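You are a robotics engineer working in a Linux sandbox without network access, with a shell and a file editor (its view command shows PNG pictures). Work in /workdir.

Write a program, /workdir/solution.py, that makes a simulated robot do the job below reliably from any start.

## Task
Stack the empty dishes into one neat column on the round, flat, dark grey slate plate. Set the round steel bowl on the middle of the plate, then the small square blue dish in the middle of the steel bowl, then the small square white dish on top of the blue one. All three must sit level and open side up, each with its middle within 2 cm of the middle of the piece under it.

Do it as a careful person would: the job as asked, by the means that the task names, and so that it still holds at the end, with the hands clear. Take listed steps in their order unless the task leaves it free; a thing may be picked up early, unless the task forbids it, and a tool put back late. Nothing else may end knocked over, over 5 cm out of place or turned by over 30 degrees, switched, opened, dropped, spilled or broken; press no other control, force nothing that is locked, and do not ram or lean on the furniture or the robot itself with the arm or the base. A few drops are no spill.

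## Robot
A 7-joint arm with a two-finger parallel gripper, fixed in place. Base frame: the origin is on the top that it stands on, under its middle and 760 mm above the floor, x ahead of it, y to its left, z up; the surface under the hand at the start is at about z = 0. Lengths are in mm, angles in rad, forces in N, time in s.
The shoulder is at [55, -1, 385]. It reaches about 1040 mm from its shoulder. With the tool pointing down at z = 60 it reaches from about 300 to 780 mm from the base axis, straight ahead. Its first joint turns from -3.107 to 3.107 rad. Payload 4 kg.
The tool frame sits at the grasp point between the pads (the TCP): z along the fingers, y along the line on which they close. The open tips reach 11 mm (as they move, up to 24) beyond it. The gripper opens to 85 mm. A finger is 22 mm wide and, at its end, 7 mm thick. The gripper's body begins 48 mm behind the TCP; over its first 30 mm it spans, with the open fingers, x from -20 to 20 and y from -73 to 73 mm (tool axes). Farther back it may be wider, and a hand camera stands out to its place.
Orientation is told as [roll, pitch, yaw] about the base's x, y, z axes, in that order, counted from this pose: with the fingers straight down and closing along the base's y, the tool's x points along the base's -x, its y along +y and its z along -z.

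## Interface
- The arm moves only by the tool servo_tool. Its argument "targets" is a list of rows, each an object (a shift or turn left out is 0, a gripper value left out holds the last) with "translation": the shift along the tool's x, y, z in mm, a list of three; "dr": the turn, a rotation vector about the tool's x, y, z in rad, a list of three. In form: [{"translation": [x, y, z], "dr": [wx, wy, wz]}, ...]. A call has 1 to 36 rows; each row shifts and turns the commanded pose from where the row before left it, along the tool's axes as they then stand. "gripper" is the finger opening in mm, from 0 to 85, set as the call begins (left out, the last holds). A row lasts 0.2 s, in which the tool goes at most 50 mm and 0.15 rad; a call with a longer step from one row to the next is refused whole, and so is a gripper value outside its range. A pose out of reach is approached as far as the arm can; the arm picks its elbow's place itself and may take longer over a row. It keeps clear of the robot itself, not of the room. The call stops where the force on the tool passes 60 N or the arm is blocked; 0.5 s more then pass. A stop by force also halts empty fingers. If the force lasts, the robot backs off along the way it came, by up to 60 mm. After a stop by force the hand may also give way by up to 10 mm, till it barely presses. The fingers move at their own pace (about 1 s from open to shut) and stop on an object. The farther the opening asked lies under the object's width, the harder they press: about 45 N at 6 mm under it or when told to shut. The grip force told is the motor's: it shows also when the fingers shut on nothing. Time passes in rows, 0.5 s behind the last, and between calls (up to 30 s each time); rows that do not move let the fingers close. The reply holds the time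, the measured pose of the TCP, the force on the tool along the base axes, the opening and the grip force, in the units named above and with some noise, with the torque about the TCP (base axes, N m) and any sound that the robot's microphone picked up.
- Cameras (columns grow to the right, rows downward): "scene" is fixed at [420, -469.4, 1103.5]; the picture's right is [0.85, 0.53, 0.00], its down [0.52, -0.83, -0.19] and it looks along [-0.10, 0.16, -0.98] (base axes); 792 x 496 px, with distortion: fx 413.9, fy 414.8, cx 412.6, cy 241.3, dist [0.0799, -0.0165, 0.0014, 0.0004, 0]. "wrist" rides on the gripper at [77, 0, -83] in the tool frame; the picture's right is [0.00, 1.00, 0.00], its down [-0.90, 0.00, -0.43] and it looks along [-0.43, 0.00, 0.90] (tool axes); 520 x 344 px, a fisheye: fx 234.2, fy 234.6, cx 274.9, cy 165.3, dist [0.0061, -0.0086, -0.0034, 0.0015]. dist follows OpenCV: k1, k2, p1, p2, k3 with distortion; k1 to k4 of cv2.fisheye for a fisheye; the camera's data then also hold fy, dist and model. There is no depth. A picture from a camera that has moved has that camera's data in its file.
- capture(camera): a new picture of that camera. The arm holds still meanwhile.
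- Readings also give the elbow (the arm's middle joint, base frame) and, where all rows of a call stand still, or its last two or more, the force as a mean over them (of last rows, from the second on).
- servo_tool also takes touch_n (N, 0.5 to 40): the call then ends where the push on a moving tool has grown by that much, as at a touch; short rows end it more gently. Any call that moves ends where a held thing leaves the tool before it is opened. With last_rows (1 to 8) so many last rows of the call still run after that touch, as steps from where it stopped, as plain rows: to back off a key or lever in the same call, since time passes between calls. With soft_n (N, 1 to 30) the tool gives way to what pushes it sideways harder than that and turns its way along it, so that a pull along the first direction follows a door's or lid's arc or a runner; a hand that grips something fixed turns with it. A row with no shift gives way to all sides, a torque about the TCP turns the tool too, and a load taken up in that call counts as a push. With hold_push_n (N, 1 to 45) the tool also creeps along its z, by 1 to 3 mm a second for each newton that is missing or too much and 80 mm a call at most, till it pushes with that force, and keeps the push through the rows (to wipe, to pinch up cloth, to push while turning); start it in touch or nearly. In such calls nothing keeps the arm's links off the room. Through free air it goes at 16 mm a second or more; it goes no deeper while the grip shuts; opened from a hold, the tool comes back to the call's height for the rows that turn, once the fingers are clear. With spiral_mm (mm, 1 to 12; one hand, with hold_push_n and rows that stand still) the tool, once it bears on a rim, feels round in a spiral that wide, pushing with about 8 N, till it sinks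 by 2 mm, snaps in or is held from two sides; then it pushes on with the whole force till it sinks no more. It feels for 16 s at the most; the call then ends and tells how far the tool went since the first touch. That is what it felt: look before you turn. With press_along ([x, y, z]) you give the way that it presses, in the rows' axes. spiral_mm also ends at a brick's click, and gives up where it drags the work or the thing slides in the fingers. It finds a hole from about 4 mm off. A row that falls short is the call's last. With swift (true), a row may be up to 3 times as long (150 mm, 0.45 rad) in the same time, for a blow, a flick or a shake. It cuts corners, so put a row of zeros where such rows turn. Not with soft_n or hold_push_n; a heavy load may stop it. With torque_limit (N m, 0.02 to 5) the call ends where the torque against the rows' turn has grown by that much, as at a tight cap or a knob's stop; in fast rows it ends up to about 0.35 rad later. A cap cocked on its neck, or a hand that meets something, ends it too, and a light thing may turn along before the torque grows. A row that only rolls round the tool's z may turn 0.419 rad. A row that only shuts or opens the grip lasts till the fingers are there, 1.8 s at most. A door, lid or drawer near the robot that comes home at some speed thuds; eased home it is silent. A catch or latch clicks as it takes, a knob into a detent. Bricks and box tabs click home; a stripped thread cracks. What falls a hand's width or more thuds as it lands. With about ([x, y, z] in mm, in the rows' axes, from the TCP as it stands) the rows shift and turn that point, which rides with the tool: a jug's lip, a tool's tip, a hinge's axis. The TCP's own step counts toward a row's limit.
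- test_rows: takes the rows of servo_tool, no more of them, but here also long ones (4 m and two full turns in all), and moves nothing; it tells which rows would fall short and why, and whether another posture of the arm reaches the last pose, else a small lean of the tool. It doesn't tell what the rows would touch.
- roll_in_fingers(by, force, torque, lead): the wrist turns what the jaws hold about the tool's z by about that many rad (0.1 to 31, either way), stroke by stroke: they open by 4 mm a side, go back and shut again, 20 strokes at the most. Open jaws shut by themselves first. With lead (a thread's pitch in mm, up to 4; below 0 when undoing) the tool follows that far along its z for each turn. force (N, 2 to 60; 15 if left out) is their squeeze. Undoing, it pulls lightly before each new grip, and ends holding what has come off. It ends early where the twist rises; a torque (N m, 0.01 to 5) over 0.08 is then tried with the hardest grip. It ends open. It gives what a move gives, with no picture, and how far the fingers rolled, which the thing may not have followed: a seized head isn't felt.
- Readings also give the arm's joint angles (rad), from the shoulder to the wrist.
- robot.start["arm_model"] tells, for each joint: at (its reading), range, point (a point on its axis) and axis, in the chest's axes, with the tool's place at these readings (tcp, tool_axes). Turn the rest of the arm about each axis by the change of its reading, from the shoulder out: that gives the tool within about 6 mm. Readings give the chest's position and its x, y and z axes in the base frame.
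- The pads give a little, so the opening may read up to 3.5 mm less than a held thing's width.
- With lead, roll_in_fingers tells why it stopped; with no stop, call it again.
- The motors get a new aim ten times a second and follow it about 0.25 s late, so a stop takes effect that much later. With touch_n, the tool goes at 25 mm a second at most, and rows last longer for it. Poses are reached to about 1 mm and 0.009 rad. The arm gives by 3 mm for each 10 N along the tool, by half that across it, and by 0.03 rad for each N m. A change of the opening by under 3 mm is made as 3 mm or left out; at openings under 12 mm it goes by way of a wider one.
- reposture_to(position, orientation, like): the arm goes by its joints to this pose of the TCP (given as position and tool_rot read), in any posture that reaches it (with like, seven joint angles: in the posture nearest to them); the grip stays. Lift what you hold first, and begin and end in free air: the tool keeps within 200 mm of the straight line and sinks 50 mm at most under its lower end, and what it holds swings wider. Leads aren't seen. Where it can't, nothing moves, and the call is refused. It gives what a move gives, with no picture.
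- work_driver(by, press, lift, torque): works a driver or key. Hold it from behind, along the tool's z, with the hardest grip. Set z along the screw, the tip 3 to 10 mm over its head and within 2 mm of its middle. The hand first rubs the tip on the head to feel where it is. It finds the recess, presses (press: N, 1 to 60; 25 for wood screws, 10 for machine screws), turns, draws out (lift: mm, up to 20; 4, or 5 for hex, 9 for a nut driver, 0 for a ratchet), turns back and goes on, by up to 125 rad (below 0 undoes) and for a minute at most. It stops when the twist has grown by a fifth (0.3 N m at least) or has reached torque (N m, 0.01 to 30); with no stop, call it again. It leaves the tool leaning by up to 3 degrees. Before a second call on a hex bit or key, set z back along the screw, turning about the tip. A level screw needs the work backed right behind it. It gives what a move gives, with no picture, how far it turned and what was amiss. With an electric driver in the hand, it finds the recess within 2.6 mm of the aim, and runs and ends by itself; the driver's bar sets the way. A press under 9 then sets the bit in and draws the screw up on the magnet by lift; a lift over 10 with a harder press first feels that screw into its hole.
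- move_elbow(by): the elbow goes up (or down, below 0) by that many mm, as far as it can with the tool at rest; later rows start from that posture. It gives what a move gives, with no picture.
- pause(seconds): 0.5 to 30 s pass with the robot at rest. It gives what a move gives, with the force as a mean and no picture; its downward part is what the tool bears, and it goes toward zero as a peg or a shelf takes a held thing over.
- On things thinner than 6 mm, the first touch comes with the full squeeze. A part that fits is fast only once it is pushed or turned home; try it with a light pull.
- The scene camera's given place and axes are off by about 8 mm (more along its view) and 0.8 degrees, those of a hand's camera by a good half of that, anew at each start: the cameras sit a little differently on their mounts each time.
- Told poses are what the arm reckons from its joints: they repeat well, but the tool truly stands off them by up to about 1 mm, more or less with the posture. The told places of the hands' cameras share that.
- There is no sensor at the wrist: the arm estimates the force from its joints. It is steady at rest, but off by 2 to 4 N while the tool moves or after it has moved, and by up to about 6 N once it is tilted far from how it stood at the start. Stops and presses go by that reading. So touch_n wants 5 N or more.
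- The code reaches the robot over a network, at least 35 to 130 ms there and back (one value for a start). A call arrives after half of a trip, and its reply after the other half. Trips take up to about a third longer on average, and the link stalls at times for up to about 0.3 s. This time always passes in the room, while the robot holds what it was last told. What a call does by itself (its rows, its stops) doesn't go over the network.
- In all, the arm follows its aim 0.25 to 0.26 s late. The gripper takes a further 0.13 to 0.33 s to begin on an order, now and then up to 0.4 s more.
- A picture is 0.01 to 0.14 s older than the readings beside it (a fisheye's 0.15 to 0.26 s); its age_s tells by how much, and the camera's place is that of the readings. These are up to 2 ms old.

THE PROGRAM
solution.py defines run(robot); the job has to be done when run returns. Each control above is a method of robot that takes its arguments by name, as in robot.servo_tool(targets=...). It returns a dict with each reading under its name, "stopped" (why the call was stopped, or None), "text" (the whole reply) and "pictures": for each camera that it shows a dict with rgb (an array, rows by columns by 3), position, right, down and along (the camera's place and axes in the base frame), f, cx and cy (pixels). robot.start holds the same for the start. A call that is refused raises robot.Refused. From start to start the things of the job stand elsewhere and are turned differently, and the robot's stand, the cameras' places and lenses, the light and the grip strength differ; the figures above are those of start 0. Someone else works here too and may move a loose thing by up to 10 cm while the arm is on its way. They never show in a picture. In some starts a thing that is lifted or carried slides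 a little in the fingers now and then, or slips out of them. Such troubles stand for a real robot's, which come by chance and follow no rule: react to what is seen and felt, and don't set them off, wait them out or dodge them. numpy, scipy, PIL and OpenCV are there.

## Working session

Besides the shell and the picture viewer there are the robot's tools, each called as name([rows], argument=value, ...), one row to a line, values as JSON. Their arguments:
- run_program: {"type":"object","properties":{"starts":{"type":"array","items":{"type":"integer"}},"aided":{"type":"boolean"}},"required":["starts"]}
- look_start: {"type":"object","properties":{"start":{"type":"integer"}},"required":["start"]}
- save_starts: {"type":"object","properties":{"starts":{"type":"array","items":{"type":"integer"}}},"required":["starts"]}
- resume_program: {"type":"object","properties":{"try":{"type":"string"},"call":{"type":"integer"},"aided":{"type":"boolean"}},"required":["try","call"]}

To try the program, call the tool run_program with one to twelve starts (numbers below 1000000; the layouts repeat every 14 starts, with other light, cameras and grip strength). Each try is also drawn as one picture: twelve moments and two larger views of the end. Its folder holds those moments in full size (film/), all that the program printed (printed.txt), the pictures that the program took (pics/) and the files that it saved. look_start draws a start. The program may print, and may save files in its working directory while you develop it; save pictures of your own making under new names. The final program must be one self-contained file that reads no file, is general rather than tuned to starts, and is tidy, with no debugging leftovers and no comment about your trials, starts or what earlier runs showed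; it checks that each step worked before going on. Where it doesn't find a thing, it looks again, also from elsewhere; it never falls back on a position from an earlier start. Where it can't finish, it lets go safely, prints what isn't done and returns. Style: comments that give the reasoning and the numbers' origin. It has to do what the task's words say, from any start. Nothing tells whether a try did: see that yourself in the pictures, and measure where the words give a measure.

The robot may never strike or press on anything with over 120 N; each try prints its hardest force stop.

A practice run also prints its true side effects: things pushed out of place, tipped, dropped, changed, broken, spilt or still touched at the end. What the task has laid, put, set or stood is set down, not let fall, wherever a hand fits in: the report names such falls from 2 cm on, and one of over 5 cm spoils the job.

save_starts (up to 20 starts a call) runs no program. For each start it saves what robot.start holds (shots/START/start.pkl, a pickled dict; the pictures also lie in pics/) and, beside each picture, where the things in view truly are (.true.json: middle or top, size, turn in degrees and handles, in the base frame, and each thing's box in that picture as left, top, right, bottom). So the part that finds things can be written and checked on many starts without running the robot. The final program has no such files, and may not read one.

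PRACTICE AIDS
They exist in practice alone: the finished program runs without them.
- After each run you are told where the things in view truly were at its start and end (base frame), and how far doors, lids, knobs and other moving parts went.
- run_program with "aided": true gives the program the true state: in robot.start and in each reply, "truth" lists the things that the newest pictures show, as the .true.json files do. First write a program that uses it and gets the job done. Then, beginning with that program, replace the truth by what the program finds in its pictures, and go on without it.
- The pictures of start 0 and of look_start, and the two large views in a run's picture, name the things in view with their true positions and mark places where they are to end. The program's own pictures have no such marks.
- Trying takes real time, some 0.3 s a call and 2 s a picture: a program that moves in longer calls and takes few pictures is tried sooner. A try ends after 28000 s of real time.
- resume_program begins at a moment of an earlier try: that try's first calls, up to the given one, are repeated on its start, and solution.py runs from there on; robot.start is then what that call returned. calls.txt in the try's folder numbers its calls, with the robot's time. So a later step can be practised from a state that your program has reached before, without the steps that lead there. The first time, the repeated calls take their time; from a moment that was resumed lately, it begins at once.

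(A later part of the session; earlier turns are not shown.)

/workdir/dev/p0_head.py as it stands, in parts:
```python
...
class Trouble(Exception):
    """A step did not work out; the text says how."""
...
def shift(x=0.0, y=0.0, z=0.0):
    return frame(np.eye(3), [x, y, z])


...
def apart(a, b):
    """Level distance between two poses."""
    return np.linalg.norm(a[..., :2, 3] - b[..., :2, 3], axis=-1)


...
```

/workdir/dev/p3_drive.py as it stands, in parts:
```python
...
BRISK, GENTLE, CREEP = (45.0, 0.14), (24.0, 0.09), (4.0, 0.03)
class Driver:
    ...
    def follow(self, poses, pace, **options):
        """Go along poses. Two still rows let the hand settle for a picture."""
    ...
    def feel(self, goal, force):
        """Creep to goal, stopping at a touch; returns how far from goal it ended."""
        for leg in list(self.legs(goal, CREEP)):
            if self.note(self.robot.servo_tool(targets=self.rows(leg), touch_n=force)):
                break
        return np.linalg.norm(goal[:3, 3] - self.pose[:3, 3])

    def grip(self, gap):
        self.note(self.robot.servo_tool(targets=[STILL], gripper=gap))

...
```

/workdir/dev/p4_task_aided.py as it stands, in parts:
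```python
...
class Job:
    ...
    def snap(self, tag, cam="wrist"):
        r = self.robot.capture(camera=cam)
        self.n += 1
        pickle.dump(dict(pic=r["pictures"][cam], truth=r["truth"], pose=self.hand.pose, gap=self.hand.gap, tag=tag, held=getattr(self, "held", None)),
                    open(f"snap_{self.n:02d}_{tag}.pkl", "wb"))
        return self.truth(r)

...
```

```bash
cd /workdir; ls; ls dev runs; wc -l dev/*.py; cat dev/p0_head.py
```

```text
dev
pics
runs
shots
solution.py
start0
dev:
common.py
e1.py
e2.py
e3.py
kin0.py
kin1.py
p0_head.py
p2_plan.py
p3_drive.py
p4_task_aided.py
sim.py
t2.py
t_plan.py
xlib.py

runs:
002_start18
003_start1
004_start1
005_start7
006_start7
010_start0
010_start11
010_start4
010_start7
   26 dev/common.py
   40 dev/e1.py
   22 dev/e2.py
   36 dev/e3.py
   29 dev/kin0.py
   15 dev/kin1.py
   98 dev/p0_head.py
  218 dev/p2_plan.py
  124 dev/p3_drive.py
  194 dev/p4_task_aided.py
   38 dev/sim.py
    7 dev/t2.py
   18 dev/t_plan.py
   51 dev/xlib.py
  916 total
"""Stack the steel bowl, the blue dish and the white dish on the slate plate.

Lengths are in mm and angles in rad. A pose is a 4x4 matrix in the base frame;
a thing's own frame has its origin under its middle, with z up.
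"""
from collections import namedtuple

import cv2
import numpy as np
from scipy.optimize import least_squares
from scipy.spatial.transform import Rotation

# The things, as measured: half the width over the rim, the radius of its
# corners (the same for a round thing), the rim's height, the height of the
# floor inside, and the wall's thickness and outward lean.
Shape = namedtuple("Shape", "half corner height floor wall flare")
SHAPES = {
    "plate": Shape(75.0, 75.0, 6.0, 6.0, 0.0, 0.0),
    "bowl": Shape(74.5, 74.5, 42.0, 13.0, 3.0, np.radians(21)),
    "blue": Shape(40.0, 10.0, 14.0, 4.0, 4.0, 0.0),
    "white": Shape(40.0, 10.0, 14.0, 4.0, 4.0, 0.0),
}
UNDER = {"bowl": "plate", "blue": "bowl", "white": "blue"}


class Trouble(Exception):
    """A step did not work out; the text says how."""


# ------------------------------------------------------------------ geometry

def rot(vector):
    """Rotation matrices from rotation vectors."""
    return Rotation.from_rotvec(vector).as_matrix()


def rotvec(matrix):
    return Rotation.from_matrix(matrix).as_rotvec()


def frame(axes, origin):
    """Poses from rotation matrices and origins (either may be a stack)."""
    axes, origin = np.asarray(axes, float), np.asarray(origin, float)
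    pose = np.zeros(np.broadcast_shapes(axes.shape[:-2], origin.shape[:-1]) + (4, 4))
    pose[..., :3, :3], pose[..., :3, 3], pose[..., 3, 3] = axes, origin, 1
    return pose


def upright(origin, yaw=0.0):
    return frame(rot(np.multiply.outer(yaw, [0, 0, 1.0])), origin)


def shift(x=0.0, y=0.0, z=0.0):
    return frame(np.eye(3), [x, y, z])


def apply(pose, points):
    """Points carried along by a pose, or by each of a stack of poses."""
    return points @ np.swapaxes(pose[..., :3, :3], -1, -2) + pose[..., None, :3, 3]


def wrap(angle, period=2 * np.pi):
    return (angle + period / 2) % period - period / 2


def yaw_of(pose):
    return np.arctan2(pose[..., 1, 0], pose[..., 0, 0])


def tilt_of(pose):
    return np.arccos(np.clip(pose[..., 2, 2], -1, 1))


def apart(a, b):
    """Level distance between two poses."""
    return np.linalg.norm(a[..., :2, 3] - b[..., :2, 3], axis=-1)


def outside(xy, half, corner):
    """Signed distance from a square with round corners about the origin."""
    d = np.abs(xy) - (np.asarray(half) - corner)
    return np.linalg.norm(np.maximum(d, 0), axis=-1) + np.minimum(d.max(-1), 0) - corner


def outline(half, corner, count=96):
    """Evenly spaced points and outward normals of such a square."""
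    flat = half - corner
    quarter = 2 * flat + corner * np.pi / 2
    side, s = np.divmod((np.arange(count) + 0.5) * 4 * quarter / count, quarter)
    angle = np.clip((s - flat) / corner, 0, np.pi / 2)
    normal = np.c_[np.cos(angle), np.sin(angle), np.zeros(count)]
    point = corner * normal
    point[:, 0] += np.minimum(flat, quarter - s)
    point[:, 1] += np.minimum(flat, s)
    turn = rot(np.outer(side * np.pi / 2, [0, 0, 1]))
    return np.einsum("nij,nj->ni", turn, point), np.einsum("nij,nj->ni", turn, normal)
```

```bash
cd /workdir; cat dev/p2_plan.py dev/p3_drive.py
```

```text
# ------------------------------------------------------------------ planning

TIP = 24.0  # the shut fingers end this far beyond the TCP
# Balls (x, y, z, radius in the tool frame) that enclose the hand: its body,
# the fingers' links, the camera, the housing above it and the box opposite.
HAND = np.array([
    [0, 0, -245, 45], [0, 0, -185, 43], [0, 0, -125, 42], [0, 0, -85, 38],
    [0, 38, -52, 23], [0, -38, -52, 23], [84, 0, -95, 22], [55, 0, -95, 16],
    [60, 30, -160, 22], [60, -30, -160, 22], [-52, 0, -100, 22]], float)
# The robot's stand, measured in pictures: a slab that overhangs a round foot,
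# and a mast with a camera head, which the first joint must not swing through.
SLAB_MIDDLE, SLAB_HALF = np.array([19.0, 44.0, 86.0]), np.array([108.0, 173.0, 15.0])
FOOT_RADIUS = 106.0
MAST, MAST_RADIUS = np.array([-55.0, 152.0]), 36.0
HEAD_MIDDLE, HEAD_HALF = np.array([-32.0, 140.0, 795.0]), np.array([36.0, 55.0, 48.0])
# Changes of bearing above this lead round the stand and over other things.
WIDE_SWING = 1.2


def finger_balls(gap):
    """Balls along both fingers at an opening, in the tool frame."""
    return np.array([[x, side * (gap / 2 + r - 2), z, r] for side in (1, -1)
                     for x in (6, -6) for z, r in ((TIP - 6, 6), (2, 7), (-16, 11))], float)


def stand_distance(points):
    slab, head = outside(points - SLAB_MIDDLE, SLAB_HALF, 0), outside(points - HEAD_MIDDLE, HEAD_HALF, 0)
    foot = np.maximum(np.linalg.norm(points[..., :2], axis=-1) - FOOT_RADIUS,
                      points[..., 2] - SLAB_MIDDLE[2])
    mast = np.linalg.norm(points[..., :2] - MAST, axis=-1) - MAST_RADIUS
    mast = np.maximum(mast, SLAB_MIDDLE[2] - points[..., 2])
    return np.minimum.reduce([slab, foot, mast, head])


def thing_distance(points, name, pose, hollow=False):
    """Distance from a thing: as a solid block, or (hollow) from its wall alone."""
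    shape = SHAPES[name]
    local = (points - pose[:3, 3]) @ pose[:3, :3]
    above = local[..., 2] - shape.height
    side = outside(local[..., :2], shape.half, shape.corner)
    if hollow:
        side = side - np.minimum(above, 0) * np.tan(shape.flare)
        side = np.abs(side + shape.wall / 2) - shape.wall / 2
    return np.where((side > 0) & (above > 0), np.hypot(side, above), np.maximum(side, above))


class Arm:
    """The arm's kinematics; every method works on a stack of postures."""

    def __init__(self, start):
        model = start["arm_model"]
        chest = frame(np.transpose(start["chest axes"]), start["chest position"])
        self.at = np.array(model["at"])
        self.low, self.high = np.array(model["range"]).T
        self.points = apply(chest, np.array(model["point"]))
        axes = np.array(model["axis"]) @ chest[:3, :3].T
        self.axes = axes / np.linalg.norm(axes, axis=1, keepdims=True)
        self.tool = chest @ frame(rot(rotvec(np.transpose(model["tool_axes"]))), model["tcp"])
        self.pivot = self.points[0, :2]
        self.hand_length = np.linalg.norm(self.tool[:3, 3] - self.points[5])

    def forward(self, q):
        """The joints' points and axes and the tool's pose."""
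        turn, offset = np.tile(np.eye(3), (len(q), 1, 1)), np.zeros((len(q), 3))
        points, axes = np.empty((len(q), 7, 3)), np.empty((len(q), 7, 3))
        for j in range(7):
            points[:, j], axes[:, j] = turn @ self.points[j] + offset, turn @ self.axes[j]
            turn = turn @ rot(np.outer(q[:, j] - self.at[j], self.axes[j]))
            offset = points[:, j] - turn @ self.points[j]
        return points, axes, frame(turn, offset) @ self.tool

    def bearing(self, xy):
        """Angle about the first joint, with its jump placed at the mast."""
        d, mast = xy - self.pivot, MAST - self.pivot
        back = np.arctan2(mast[1], mast[0]) - np.pi
        return back + wrap(np.arctan2(d[..., 1], d[..., 0]) - back)

    def solve(self, poses, q, steps, settle=0.0):
        """Damped least squares from q on; returns the postures and their misses.

        The spare freedom keeps joints off their ends and, with settle, the
        elbow up. A radian counts as 300 mm, the length of the hand.
        """
        for step in range(steps + 1):
            points, axes, tool = self.forward(q)
            error = np.c_[(poses[:, :3, 3] - tool[:, :3, 3]) / 300,
                          rotvec(poses[:, :3, :3] @ np.swapaxes(tool[:, :3, :3], 1, 2))]
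            if step == steps:
                return q, 300 * np.linalg.norm(error, axis=1)
            jac_t = np.concatenate([np.cross(axes, tool[:, None, :3, 3] - points) / 300, axes], 2)
            jac = np.swapaxes(jac_t, 1, 2)
            pull = 0.15 * (np.exp((self.low - q) / 0.2) - np.exp((q - self.high) / 0.2))
            pull[:, 3] = 0
            pull[:, [2, 4]] -= settle * q[:, [2, 4]] * [1, 0.15]
            pull *= step < steps - 2
            error = error - np.einsum("nij,nj->ni", jac, pull)
            dq = pull + (jac_t @ np.linalg.solve(jac @ jac_t + 2e-4 * np.eye(6), error[..., None]))[..., 0]
            dq /= np.maximum(1, np.abs(dq).max(1, keepdims=True) / 0.3)
            q = np.clip(q + dq, self.low + 0.03, self.high - 0.03)

    def natural(self, poses):
        """Elbow-up postures for tool poses, and their misses."""
        wrist = poses[:, :3, 3] - self.hand_length * poses[:, :3, 2]
        bearing = self.bearing(wrist[:, :2])
        q = np.tile([0, 0.7, 0, 1.7, 0, 0.7, 0.0], (len(poses), 1))
        q[:, 0] = np.maximum(bearing, self.low[0] + 0.3)
        q[:, 6] = wrap(yaw_of(poses) - bearing)
        q, _ = self.solve(poses, q, 24, settle=0.3)
        return self.solve(poses, q, 6)

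    def track(self, paths, q):
        """Postures along paths (path, step, 4, 4) that begin at q, and the worst misses."""
        q = np.broadcast_to(q, (len(paths), 7))
        postures, worst = [], np.zeros(len(paths))
        for step in range(paths.shape[1]):
            q, miss = self.solve(paths[:, step], q, 4)
            postures.append(q)
            worst = np.maximum(worst, miss)
        return np.stack(postures, 1), worst

    def clearance(self, q, gap, solid=(), hollow=()):
        """Least distance of arm and hand from the table, the stand and things.

        solid and hollow list (name, pose). The fingers work within millimetres
        of the table and of hollow things, so they are given 8 mm of credit.
        """
        points, axes, tool = self.forward(q)
        share = np.linspace(0.25, 1, 4)[:, None]
        shoulder, elbow, wrist = (points[:, j, None] for j in (1, 3, 5))
        fingers = finger_balls(gap)
        balls = np.concatenate([
            shoulder + share[1:] * (elbow - shoulder), elbow + share * (wrist - elbow),
            wrist + axes[:, 5, None] * [[45], [-45]],
            apply(tool, np.r_[HAND, fingers][:, :3])], 1)
        radii = np.r_[[55] * 3, [48] * 6, HAND[:, 3], fingers[:, 3]]
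        credit = np.r_[np.zeros(len(radii) - len(fingers)), np.full(len(fingers), 8.0)]
        room = np.minimum(stand_distance(balls), balls[..., 2] + 3 * credit)
        column = np.linalg.norm(balls[:, 4:, :2] - self.pivot, axis=-1) - 50
        room[:, 4:] = np.minimum(room[:, 4:], np.maximum(column, balls[:, 4:, 2] - shoulder[..., 2] - 50))
        for name, pose in solid:
            room = np.minimum(room, thing_distance(balls, name, pose) + credit)
        for name, pose in hollow:
            room = np.minimum(room, thing_distance(balls, name, pose, True) + credit)
        return (room - radii).min(1)

    def strain(self, q, room):
        """Cost of postures: joints near their ends, a swung-out elbow, little room."""
        margin = np.minimum(q - self.low, self.high - q)
        scale = np.array([0.2, 0.15, 0.3, 0.1, 0.3, 0.15, 0.4])
        cost = 6 * np.exp(-margin / scale).sum(1) + 0.3 * q[:, 2] ** 2 + 0.1 * q[:, 4] ** 2
        return np.where(room > 6, cost + 6 * np.exp(-np.maximum(room, 0) / 10), np.inf)

    def rate(self, poses, gap, solid=(), hollow=()):
        """Natural postures for tool poses and their costs (infinite: no way)."""
        q, miss = self.natural(poses)
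        cost = self.strain(q, self.clearance(q, gap, solid, hollow))
        return q, np.where(miss < 1, cost, np.inf)


def pinch(shape, roll, side):
    """Tool pose, in a thing's frame, that pinches its wall on the +x side.

    The pads lie flat on the wall, so the thing hangs level. They may be rolled
    on it, which leans the hand along the wall for reach; side (+1 or -1) tells
    which finger is outside. The pads' (22 mm wide) lowest corner stays 2 mm
    over the floor, and the patch they cover is centred on the wall.
    """
    sin, cos = np.sin(shape.flare), np.cos(shape.flare)
    normal, down = side * np.array([cos, 0, -sin]), np.array([-sin, 0, -cos])
    axes = np.c_[np.cross(normal, down), normal, down] @ rot([0, roll, 0])
    bite = 0.4 * (shape.height - shape.floor)
    height = shape.floor + 2 + (bite * np.cos(roll) + 11 * abs(np.sin(roll))) * cos
    radius = shape.half - shape.wall / 2 - (shape.height - height) * sin / cos
    return frame(axes, np.array([radius, 0, height]) - (TIP - bite) * axes[:, 2])


def along_wall(name, hold, length):
    """Shift in the tool frame that draws the fingers up along the pinched wall."""
    flare = SHAPES[name].flare
    return shift(*(length * hold[:3, :3] @ [np.sin(flare), 0, np.cos(flare)]))


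def line(a, b, count):
    """Poses from a (left out) to b; both may be stacks. Steps are the last stack axis."""
    a, b = np.broadcast_arrays(a, b)
    turn = rotvec(np.swapaxes(a[..., :3, :3], -1, -2) @ b[..., :3, :3])
    return np.stack([frame(a[..., :3, :3] @ rot(s * turn), (1 - s) * a[..., :3, 3] + s * b[..., :3, 3])
                     for s in np.arange(1, count + 1) / count], -3)


def out_from_under(name, pose):
    """The nearest place from which a thing can rise past the stand's slab."""
    shape = SHAPES[name]
    radius = (shape.half - shape.corner) * np.sqrt(2) + shape.corner
    d = pose[:2, 3] - SLAB_MIDDLE[:2]
    away = d - np.clip(d, -SLAB_HALF[:2], SLAB_HALF[:2])
    distance = max(np.linalg.norm(away), 1e-6)
    return shift(*(away / distance * max(0.0, radius + 12 - distance))) @ pose


def carry_paths(arm, start, goals, turns, height):
    """A held thing's poses from start to over each goal, turning by turns.

    It rises, follows an arc about the first joint and stays level. On a wide
    swing the arc keeps to 270 mm: clear of the stand, short of the desk's things.
    """
    ends = np.array([start[:2, 3], goals[:2, 3]])
    radius, bearing = np.linalg.norm(ends - arm.pivot, axis=1), arm.bearing(ends)
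    swing = abs(bearing[1] - bearing[0])
    s = np.linspace(0, 1, 48 if swing > WIDE_SWING else 24)
    r, b = np.interp(s, [0, 1], radius), np.interp(s, [0, 1], bearing)
    if swing > WIDE_SWING:
        r += (270 - r) * np.minimum(1, swing * np.minimum(s, 1 - s) / 0.4)
    places = np.c_[arm.pivot + r[:, None] * np.c_[np.cos(b), np.sin(b)], np.full(len(s), height)]
    level = np.stack([upright(places, yaw_of(start) + s * turn) for turn in turns])
    return np.concatenate([line(start, level[:, 0], 4), level[:, 1:]], 1)


# -------------------------------------------------------------------- moving

TOOL_DOWN = np.diag([-1.0, 1.0, -1.0])
STILL = {"translation": [0, 0, 0], "dr": [0, 0, 0]}
# Largest step (mm, rad) in a row of 0.2 s: with an empty hand, with a load,
# and when feeling for a touch.
BRISK, GENTLE, CREEP = (45.0, 0.14), (24.0, 0.09), (4.0, 0.03)


class Driver:
    """Moves the arm along planned poses and checks that it got there."""

    def __init__(self, robot):
        self.robot, self.arm = robot, Arm(robot.start)
        self.note(robot.start)

    def note(self, reply):
        axes = Rotation.from_euler("xyz", reply["tool_rot"]).as_matrix() @ TOOL_DOWN
        self.pose = frame(axes, reply["position"])
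        self.q = np.array(reply["joint angles"])
        self.gap = reply["finger_gap"]
        return reply["stopped"]

    def rows(self, poses):
        steps = np.linalg.inv(np.concatenate([[self.pose], poses[:-1]])) @ poses
        return [{"translation": s[:3, 3].tolist(), "dr": rotvec(s[:3, :3]).tolist()} for s in steps]

    def legs(self, poses, pace):
        """Evenly timed poses along a path, in legs of one call that start and end softly."""
        poses = np.concatenate([[self.pose], np.reshape(poses, (-1, 4, 4))])
        steps = np.linalg.inv(poses[:-1]) @ poses[1:]
        turns = rotvec(steps[:, :3, :3])
        spans = 1e-6 + np.maximum(np.linalg.norm(steps[:, :3, 3], axis=1) / pace[0],
                                  np.linalg.norm(turns, axis=1) / pace[1])
        clock = np.r_[0, np.cumsum(spans)]
        count = int(np.ceil(1.3 * clock[-1] / 33))
        rows = int(np.ceil(1.3 * clock[-1] / count))
        u = np.arange(1, rows + 1) / rows
        u -= 0.3 * np.sin(2 * np.pi * u) / (2 * np.pi)
        for leg in range(count):
            time = (leg + u) * clock[-1] / count
            i = np.clip(np.searchsorted(clock, time) - 1, 0, len(spans) - 1)
            part = ((time - clock[i]) / spans[i])[:, None]
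            yield poses[i] @ frame(rot(part * turns[i]), part * steps[i, :3, 3])

    def can_follow(self, poses):
        """Ask the robot whether its own choice of postures gets along a path."""
        picks = np.unique(np.linspace(0, len(poses) - 1, 30).round().astype(int))
        return "short" not in self.robot.test_rows(targets=self.rows(poses[picks]))["text"]

    def follow(self, poses, pace, **options):
        """Go along poses. Two still rows let the hand settle for a picture."""
        for leg in list(self.legs(poses, pace)):
            stopped = self.note(self.robot.servo_tool(targets=self.rows(leg) + [STILL] * 2, **options))
            if stopped:
                raise Trouble(stopped)
            miss = np.linalg.inv(self.pose) @ leg[-1]
            if np.linalg.norm(miss[:3, 3]) > 6 or np.linalg.norm(rotvec(miss[:3, :3])) > 0.05:
                raise Trouble("the arm fell short of a pose")

    def feel(self, goal, force):
        """Creep to goal, stopping at a touch; returns how far from goal it ended."""
        for leg in list(self.legs(goal, CREEP)):
            if self.note(self.robot.servo_tool(targets=self.rows(leg), touch_n=force)):
                break
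        return np.linalg.norm(goal[:3, 3] - self.pose[:3, 3])

    def grip(self, gap):
        self.note(self.robot.servo_tool(targets=[STILL], gripper=gap))

    def reposture(self, q):
        pose = self.arm.forward(q[None])[2][0]
        angles = Rotation.from_matrix(pose[:3, :3] @ TOOL_DOWN).as_euler("xyz")
        try:
            stopped = self.note(self.robot.reposture_to(
                position=pose[:3, 3].tolist(), orientation=angles.tolist(), like=q.tolist()))
        except self.robot.Refused as refusal:
            raise Trouble(str(refusal))
        if stopped:
            raise Trouble(stopped)

    def travel(self, goal, gap, things):
        """Take the empty hand to the posture goal, clear of the stand and things.

        The way is straight in the joints, which also unwinds the wrist: direct
        if there is room, else raised at both ends, and on a wide swing with the
        arm tucked in high and close to the stand.
        """
        arm, ends = self.arm, np.array([self.q, goal])
        poses = arm.forward(ends)[2]
        lifted = poses.copy()
        lifted[:, 2, 3] = np.maximum(poses[:, 2, 3], 220)
        raised = arm.solve(lifted, ends, 12)[0]
        tucked = np.array([[q[0], 0.1, 0, 2.1, 0, 0.95, q[6]] for q in ends])
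        ways = [[], list(raised), [raised[0], *tucked, raised[1]]]
        if abs(ends[1, 0] - ends[0, 0]) > WIDE_SWING:
            ways = ways[2:]
        best = None
        for vias in ways:
            stops = [ends[0], *vias, ends[1]]
            path = np.concatenate([np.linspace(a, b, 2 + int(np.abs(b - a).max() / 0.06))[1:]
                                   for a, b in zip(stops, stops[1:])])
            room = arm.clearance(path, gap, things)
            spare = room.min() - min(30, room[0] - 3, room[-1] - 3)
            if best is None or spare > best[0]:
                best = spare, path, room.min()
            if spare >= 0:
                break
        spare, path, room = best
        if room < 3 and spare < -10:
            raise Trouble("no clear way for the arm")
        poses = arm.forward(path)[2]
        if self.can_follow(poses):
            self.follow(poses, BRISK, gripper=gap)
        else:
            self.grip(gap)
            for q in path[::-8][::-1]:
                self.reposture(q)
        # The robot picks its elbow itself; set it right where it has strayed.
        if np.abs(self.q - goal)[[0, 2, 6]].max() > 0.7:
            print("   reposture", self.q, goal)
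            self.reposture(goal)
```

```bash
cd /workdir; cat dev/p4_task_aided.py dev/common.py dev/sim.py
```

```text
# ------------------------------------------------------------------- the job
import pickle
NAMES={'steel parts dish':'bowl','slate candle plate':'plate','nozzle dish':'blue','pin dish':'white'}
LOOK_BACK = 110.0
OPENING = {"bowl": 38.0, "blue": 28.0, "white": 28.0}
RELEASE = {"bowl": 30.0, "blue": 18.0, "white": 18.0}


class Job:
    def __init__(self, robot):
        self.robot, self.hand = robot, Driver(robot)
        self.arm = self.hand.arm
        self.at = {}
        self.n = 0
        self.truth(robot.start)

    def truth(self, reply):
        out = {}
        for x in reply["truth"]:
            if x["name"] in NAMES:
                k = NAMES[x["name"]]
                out[k] = upright(np.array(x["centre"]) - [0, 0, SHAPES[k].height / 2], np.radians(x["yaw"]))
                if k in self.at and apart(out[k], self.at[k]) > 3 and k != getattr(self, "held", None):
                    print("   MOVED", k, self.at[k][:3, 3], out[k][:3, 3], x["tilt"])
                self.at[k] = out[k]
                self.info = {**getattr(self, "info", {}), k: x}
        return out

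    def snap(self, tag, cam="wrist"):
        r = self.robot.capture(camera=cam)
        self.n += 1
        pickle.dump(dict(pic=r["pictures"][cam], truth=r["truth"], pose=self.hand.pose, gap=self.hand.gap, tag=tag, held=getattr(self, "held", None)),
                    open(f"snap_{self.n:02d}_{tag}.pkl", "wb"))
        return self.truth(r)

    def others(self, *but):
        return [(k, v) for k, v in self.at.items() if k not in but]

    def view(self, point, height, heading):
        """Posture from which the wrist camera looks down on point."""
        bearing = self.arm.bearing(point[:2])
        options = [(lean, turn) for lean in np.radians([0, 15, -15, 30, -30, 45]) for turn in (0, 0.4, -0.4)]
        poses = np.array([upright(point, bearing) @ frame(rot([0, -lean, 0]), [0, 0, 0])
                          @ upright([0, 0, height], heading + turn) @ frame(rot([np.pi, 0, 0]), [0, 0, 0])
                          for lean, turn in options])
        q, cost = self.arm.rate(poses, 85, self.others())
        cost += [(lean / 0.3) ** 2 + turn ** 2 * 4 for lean, turn in options]
        if not np.isfinite(cost.min()):
            raise Trouble("no view")
        return q[np.argmin(cost)]

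    def goal(self, name):
        under = UNDER[name]
        seat = SHAPES[under].height if name == "white" else SHAPES[under].floor
        return self.at[under] @ shift(z=seat)

    def plan_carry(self, name, start, hold, q):
        """hold: the thing's pose in the tool frame."""
        arm, goal = self.arm, self.goal(name)
        if name == "white":
            turns = wrap(yaw_of(goal) - yaw_of(start), np.pi / 2) + np.arange(-4, 5) * np.pi / 2
        else:
            turns = np.radians(np.arange(-360, 361, 15))
        swing = np.diff(arm.bearing(np.array([start[:2, 3], goal[:2, 3]])))[0]
        turns = turns[np.abs(turns - swing) < 4]
        rest = self.others(name)
        low = max(v[2, 3] + SHAPES[k].height for k, v in rest) + 22
        to_tool = np.linalg.inv(hold)
        for height in ([125] if abs(swing) > WIDE_SWING else [low, 125]):
            over = carry_paths(arm, start, goal, turns, height)
            seats = upright(goal[:3, 3], yaw_of(start) + turns)
            paths = np.concatenate([over, line(over[:, -1], seats, 3)], 1)
            qs, miss = arm.track(paths @ to_tool, q)
            n = over.shape[1]
            room = arm.clearance(qs[:, :n].reshape(-1, 7), 5, rest).reshape(len(turns), n)
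            shape = SHAPES[name]
            rim = outline(shape.half, shape.corner, 16)[0]
            body = apply(over, np.r_[rim, rim + [0, 0, shape.height]])
            room = np.minimum(room, stand_distance(body).min(-1) + 5)
            cost = arm.strain(qs[:, :n].reshape(-1, 7), room.ravel()).reshape(len(turns), n).max(1)
            nest = [(k, v) for k, v in rest if k == "bowl"]
            cost += arm.strain(qs[:, -1], arm.clearance(qs[:, -1], RELEASE[name], [(k, v) for k, v in rest if k in ("white",)], nest))
            cost += 0.1 * (turns - swing) ** 2
            cost[miss > 1.5] = np.inf
            for i in np.argsort(cost)[:4]:
                if np.isfinite(cost[i]):
                    yield cost[i], over[i], seats[i], qs[i]

    def plan_pick(self, name):
        shape, pose = SHAPES[name], self.at[name]
        yaws = np.radians(np.arange(0, 360, 15 if name == "bowl" else 90))
        options = [(yaw, roll, side) for yaw in yaws for roll in np.radians(np.arange(-50, 51, 10)) for side in (1, -1)]
        facing = np.array([pose @ upright([0, 0, 0], yaw) for yaw, _, _ in options])
        holds = np.linalg.inv([pinch(shape, roll, side) for _, roll, side in options])
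        grasps = facing @ np.linalg.inv(holds)
        rest = self.others(name)
        q, cost = self.arm.rate(grasps, OPENING[name], rest)
        looks, miss = self.arm.solve(grasps @ shift(z=-LOOK_BACK), q, 10)
        cost += 0.5 * self.arm.strain(looks, self.arm.clearance(looks, OPENING[name], rest))
        cost += [(roll / (0.5 if name == "bowl" else 0.35)) ** 2 for _, roll, _ in options]
        cost[miss > 1] = np.inf
        best = None
        for i in np.argsort(cost)[:8]:
            if not np.isfinite(cost[i]) or (best and cost[i] > best[0] - 0.8):
                break
            free = shift(z=12) @ out_from_under(name, facing[i])
            q0 = self.arm.solve((free @ np.linalg.inv(holds[i]))[None], q[i][None], 10)[0][0]
            plan = next(self.plan_carry(name, free, holds[i], q0), None)
            if plan and (best is None or cost[i] + plan[0] < best[0]):
                best = cost[i] + plan[0], options[i], holds[i], looks[i], facing[i]
        if best is None:
            raise Trouble("no grip")
        print("  pick", name, "cost %.2f" % best[0], np.degrees(best[1][:2]), best[1][2], best[3])
        return best[2:]

    def move(self, name):
        hand = self.hand
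        for _ in range(3):
            hold, look, facing = self.plan_pick(name)
            hand.travel(look, OPENING[name], self.others())
            before = self.at[name]
            self.snap("look_" + name)
            if apart(before, self.at[name]) < 15:
                break
        grasp = facing @ np.linalg.inv(hold)
        hand.follow(grasp @ along_wall(name, hold, 34 if name == "bowl" else 22), BRISK)
        print("  in", hand.feel(grasp, 8), hand.q)
        hand.grip(0)
        self.held = name
        print("  gap", hand.gap)
        free = shift(z=12) @ out_from_under(name, facing)
        hand.follow(np.array([shift(z=12) @ grasp, free @ np.linalg.inv(hold)]), (10, 0.05))
        self.snap("lifted_" + name)
        print("  lifted", hand.gap, self.info[name], "expected", (hand.pose @ hold)[:3, 3])
        for cost, over, seat, qs in self.plan_carry(name, upright((hand.pose @ hold)[:3, 3], yaw_of(hand.pose @ hold)), hold, hand.q):
            if hand.can_follow(np.concatenate([over, [seat]]) @ np.linalg.inv(hold)):
                break
            print("  robot refuses carry")
        else:
            raise Trouble("no carry")
        print("  carry cost %.2f" % cost, qs[-1], "z", over[-1, 2, 3])
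        hand.follow(over @ np.linalg.inv(hold), GENTLE)
        self.snap("over_" + name)
        print("  over", hand.gap, hand.q, self.info[name], "expected", (hand.pose @ hold)[:3, 3])
        keep = hand.pose
        back = -hand.pose[:3, 0] * [1, 1, 0]
        spy = shift(*(50 * back / np.linalg.norm(back) + [0, 0, 30])) @ keep
        if hand.can_follow(spy[None]):
            hand.follow(spy, GENTLE)
            self.snap("spy_" + name)
            hand.follow(keep, GENTLE)
        self.snap("scene_" + name, "scene")
        off = np.r_[self.at[name][:2, 3] - (hand.pose @ hold)[:2, 3], 0]
        seat = shift(*(np.r_[self.goal(name)[:2, 3] - seat[:2, 3], 0] - off)) @ seat
        tool = seat @ np.linalg.inv(hold)
        hand.follow(np.array([shift(z=over[-1, 2, 3] - seat[2, 3]) @ tool, shift(z=14) @ tool]), (15, 0.05))
        print("  down", hand.feel(shift(z=-8) @ tool, 6) - 8, hand.gap)
        hand.grip(RELEASE[name])
        self.held = None
        self.at[name] = seat
        here = hand.pose
        hand.follow(np.array([here @ along_wall(name, hold, 30), here @ shift(z=-LOOK_BACK)]), GENTLE)
        self.snap("after_" + name)
        print("  after", self.info[name])

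    def run(self):
        hand = self.hand
        if hand.pose[2, 3] < 300:
            hand.follow(shift(z=300 - hand.pose[2, 3]) @ hand.pose, BRISK)
        for height, heading in [(240, 1.2 * np.sign(hand.q[6])), (130, 0), (170, -1.2 * np.sign(hand.q[6]))]:
            hand.travel(self.view(self.at["plate"][:3, 3], height, heading), 85, self.others())
            self.snap("calib")
        for name in UNDER:
            for attempt in range(3):
                try:
                    self.move(name)
                    break
                except Trouble as t:
                    print("TROUBLE", t, hand.gap, hand.pose[:3, 3])
                    self.held = None
                    self.snap("trouble")
                    hand.grip(30)
                    hand.follow(shift(z=80) @ hand.pose, GENTLE)
                    self.snap("trouble_scene", "scene")
                    print(self.info)
        hand.travel(self.view(self.at["plate"][:3, 3], 200, 0), 85, self.others())
        self.snap("final")
        for k, v in self.info.items():
            print("END", k, v["centre"], v["yaw"], v["tilt"])


def run(robot):
    np.set_printoptions(precision=2, suppress=True, linewidth=160)
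    Job(robot).run()
import numpy as np, cv2, pickle, json
def load(s): return pickle.load(open(f'/workdir/shots/{s}/start.pkl','rb'))
def truth(s,cam='scene'):
    t=json.load(open(f'/workdir/shots/{s}/pics/000_{cam}.true.json'))
    return t['things']
NAMES={'steel parts dish':'bowl','slate candle plate':'plate','nozzle dish':'blue','pin dish':'white'}
def jobtruth(s):
    return {NAMES[x['name']]:x for x in truth(s) if x['name'] in NAMES}
def project(p,P):
    P=np.asarray(P,float)
    d=P-np.asarray(p['position'])
    x=d@np.asarray(p['right']);y=d@np.asarray(p['down']);z=d@np.asarray(p['along'])
    k=p['dist']
    if p['model']=='fisheye':
        r=np.hypot(x,y);th=np.arctan2(r,z);t2=th*th
        s=th*(1+t2*(k[0]+t2*(k[1]+t2*(k[2]+t2*k[3]))))/np.maximum(r,1e-9)
        u,v=x*s,y*s
    else:
        x=x/z;y=y/z;r2=x*x+y*y;g=1+r2*(k[0]+r2*(k[1]+r2*k[4]))
        u=x*g+2*k[2]*x*y+k[3]*(r2+2*x*x);v=y*g+k[2]*(r2+2*y*y)+2*k[3]*x*y
    return np.stack([p['cx']+p['f']*u,p['cy']+p['fy']*v],-1)
def ortho(p,c,half,z,res=1.0):
    g=np.arange(-half,half,res)
    X,Y=np.meshgrid(c[0]+g,c[1]-g)
    uv=project(p,np.stack([X,Y,np.full_like(X,z)],-1)).astype(np.float32)
    return cv2.remap(p['rgb'],uv[...,0],uv[...,1],cv2.INTER_CUBIC)
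"""Kinematic stand-in for the robot, to shake out plain bugs before a real try."""
import sys,numpy as np,pickle,os
from common import load,truth
src=open('/workdir/solution.py').read();G={};exec(src,G)
globals().update({k:G[k] for k in ['Arm','frame','rot','Rotation','TOOL_DOWN','upright','yaw_of','SHAPES']})
NAMES={'steel parts dish':'bowl','slate candle plate':'plate','nozzle dish':'blue','pin dish':'white'}
class Fake:
    class Refused(Exception): pass
    def __init__(s,n):
        s.start=load(n);s.arm=Arm(s.start);s.q=np.array(s.start['joint angles']);s.gap=85;s.t=0
        s.pose=s.arm.forward(s.q[None])[2][0];s.held=None
        s.th={x['name']:upright(x['centre'],np.radians(x['yaw'])) for x in truth(n) if x['name'] in NAMES}
        s.start['truth']=s.tr()
    def tr(s): return [dict(name=k,centre=list(v[:3,3].round(1)),yaw=float(np.degrees(yaw_of(v)).round()),tilt=0) for k,v in s.th.items()]
    def reply(s,stop=None):
        if s.held: s.th[s.held[0]]=s.pose@s.held[1]
        return {'stopped':stop,'position':s.pose[:3,3],'tool_rot':Rotation.from_matrix(s.pose[:3,:3]@TOOL_DOWN).as_euler('xyz'),'joint angles':s.q,'finger_gap':s.gap,'truth':s.tr()}
    def test_rows(s,targets): return {'text':'every row is in reach'}
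    def servo_tool(s,targets,gripper=None,touch_n=None):
        assert len(targets)<=36
        if gripper is not None:
            s.gap=gripper;s.held=None
            if gripper==0:
                k=min(s.th,key=lambda k:np.linalg.norm(s.th[k][:3,3]-s.pose[:3,3]));s.held=k,np.linalg.inv(s.pose)@s.th[k];s.gap=4
        for r in targets:
            assert np.linalg.norm(r['translation'])<=50 and np.linalg.norm(r['dr'])<=.15,r
            s.pose=s.pose@frame(rot(r['dr']),r['translation']);s.q,m=s.arm.solve(s.pose[None],s.q[None],5);s.q=s.q[0];s.t+=.2
            if m[0]>3: print('MISS',m,s.q)
        s.t+=.5
        if touch_n and s.held: s.pose[2,3]+=8
        return s.reply()
    def reposture_to(s,position,orientation,like):
        print('reposture',s.q,np.array(like));s.q=np.array(like);s.pose=s.arm.forward(s.q[None])[2][0];return s.reply()
    def capture(s,camera): return {'pictures':{camera:None},'truth':s.tr()}
os.makedirs('/tmp/simout',exist_ok=True);os.chdir('/tmp/simout')
import time
for n in map(int,sys.argv[1:]):
    print('=====',n);t=time.time();f=Fake(n);G['run'](f);print('time',f.t,'cpu',time.time()-t)
```

```bash
cd /workdir; python - <<'E'
s=open('dev/p4_task_aided.py').read()
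s=s.replace('''        print("  in", hand.feel(grasp, 8), hand.q)
        hand.grip(0)
''','''        self.snap("near_" + name)
        if apart(facing, self.at[name]) > 5:
            raise Trouble("moved")
        print("  in", hand.feel(grasp, 8), hand.q)
        hand.grip(0)
        if hand.gap < 1.5:
            raise Trouble("empty")
''')
s=s.replace('''                    hand.follow(shift(z=80) @ hand.pose, GENTLE)
''','''                    try:
                        hand.follow(hand.pose @ shift(z=-80), GENTLE)
                    except Trouble as t:
                        print("again", t)
                    self.snap("trouble_back")
''')
s=s.replace('''            hand.follow(keep, GENTLE)
''','''            hand.follow(keep, GENTLE)
''')
s=s.replace('''        print("  down", hand.feel''','''        self.snap("low_" + name)
        print("  down", hand.feel''')
open('dev/p4_task_aided.py','w').write(s)
E
cat dev/p0_head.py dev/p2_plan.py dev/p3_drive.py dev/p4_task_aided.py > solution.py; cd dev; timeout 200 python sim.py 2 | tail -8
```

```text
  over 4 [-0.81  1.   -0.18  1.3   0.2   0.86 -0.59] {'name': 'pin dish', 'centre': [np.float64(468.0), np.float64(-400.0), np.float64(77.0)], 'yaw': 23.0, 'tilt': 0} expected [ 468. -400.   70.]
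  down 0.0 4
  after {'name': 'pin dish', 'centre': [np.float64(468.0), np.float64(-400.0), np.float64(40.0)], 'yaw': 23.0, 'tilt': 0}
END bowl [np.float64(468.0), np.float64(-400.0), np.float64(27.0)] -141.0 0
END plate [np.float64(468.0), np.float64(-400.0), np.float64(3.0)] -83.0 0
END blue [np.float64(468.0), np.float64(-400.0), np.float64(26.0)] -157.0 0
END white [np.float64(468.0), np.float64(-400.0), np.float64(40.0)] 23.0 0
time 78.80000000000042 cpu 1.7803235054016113
```

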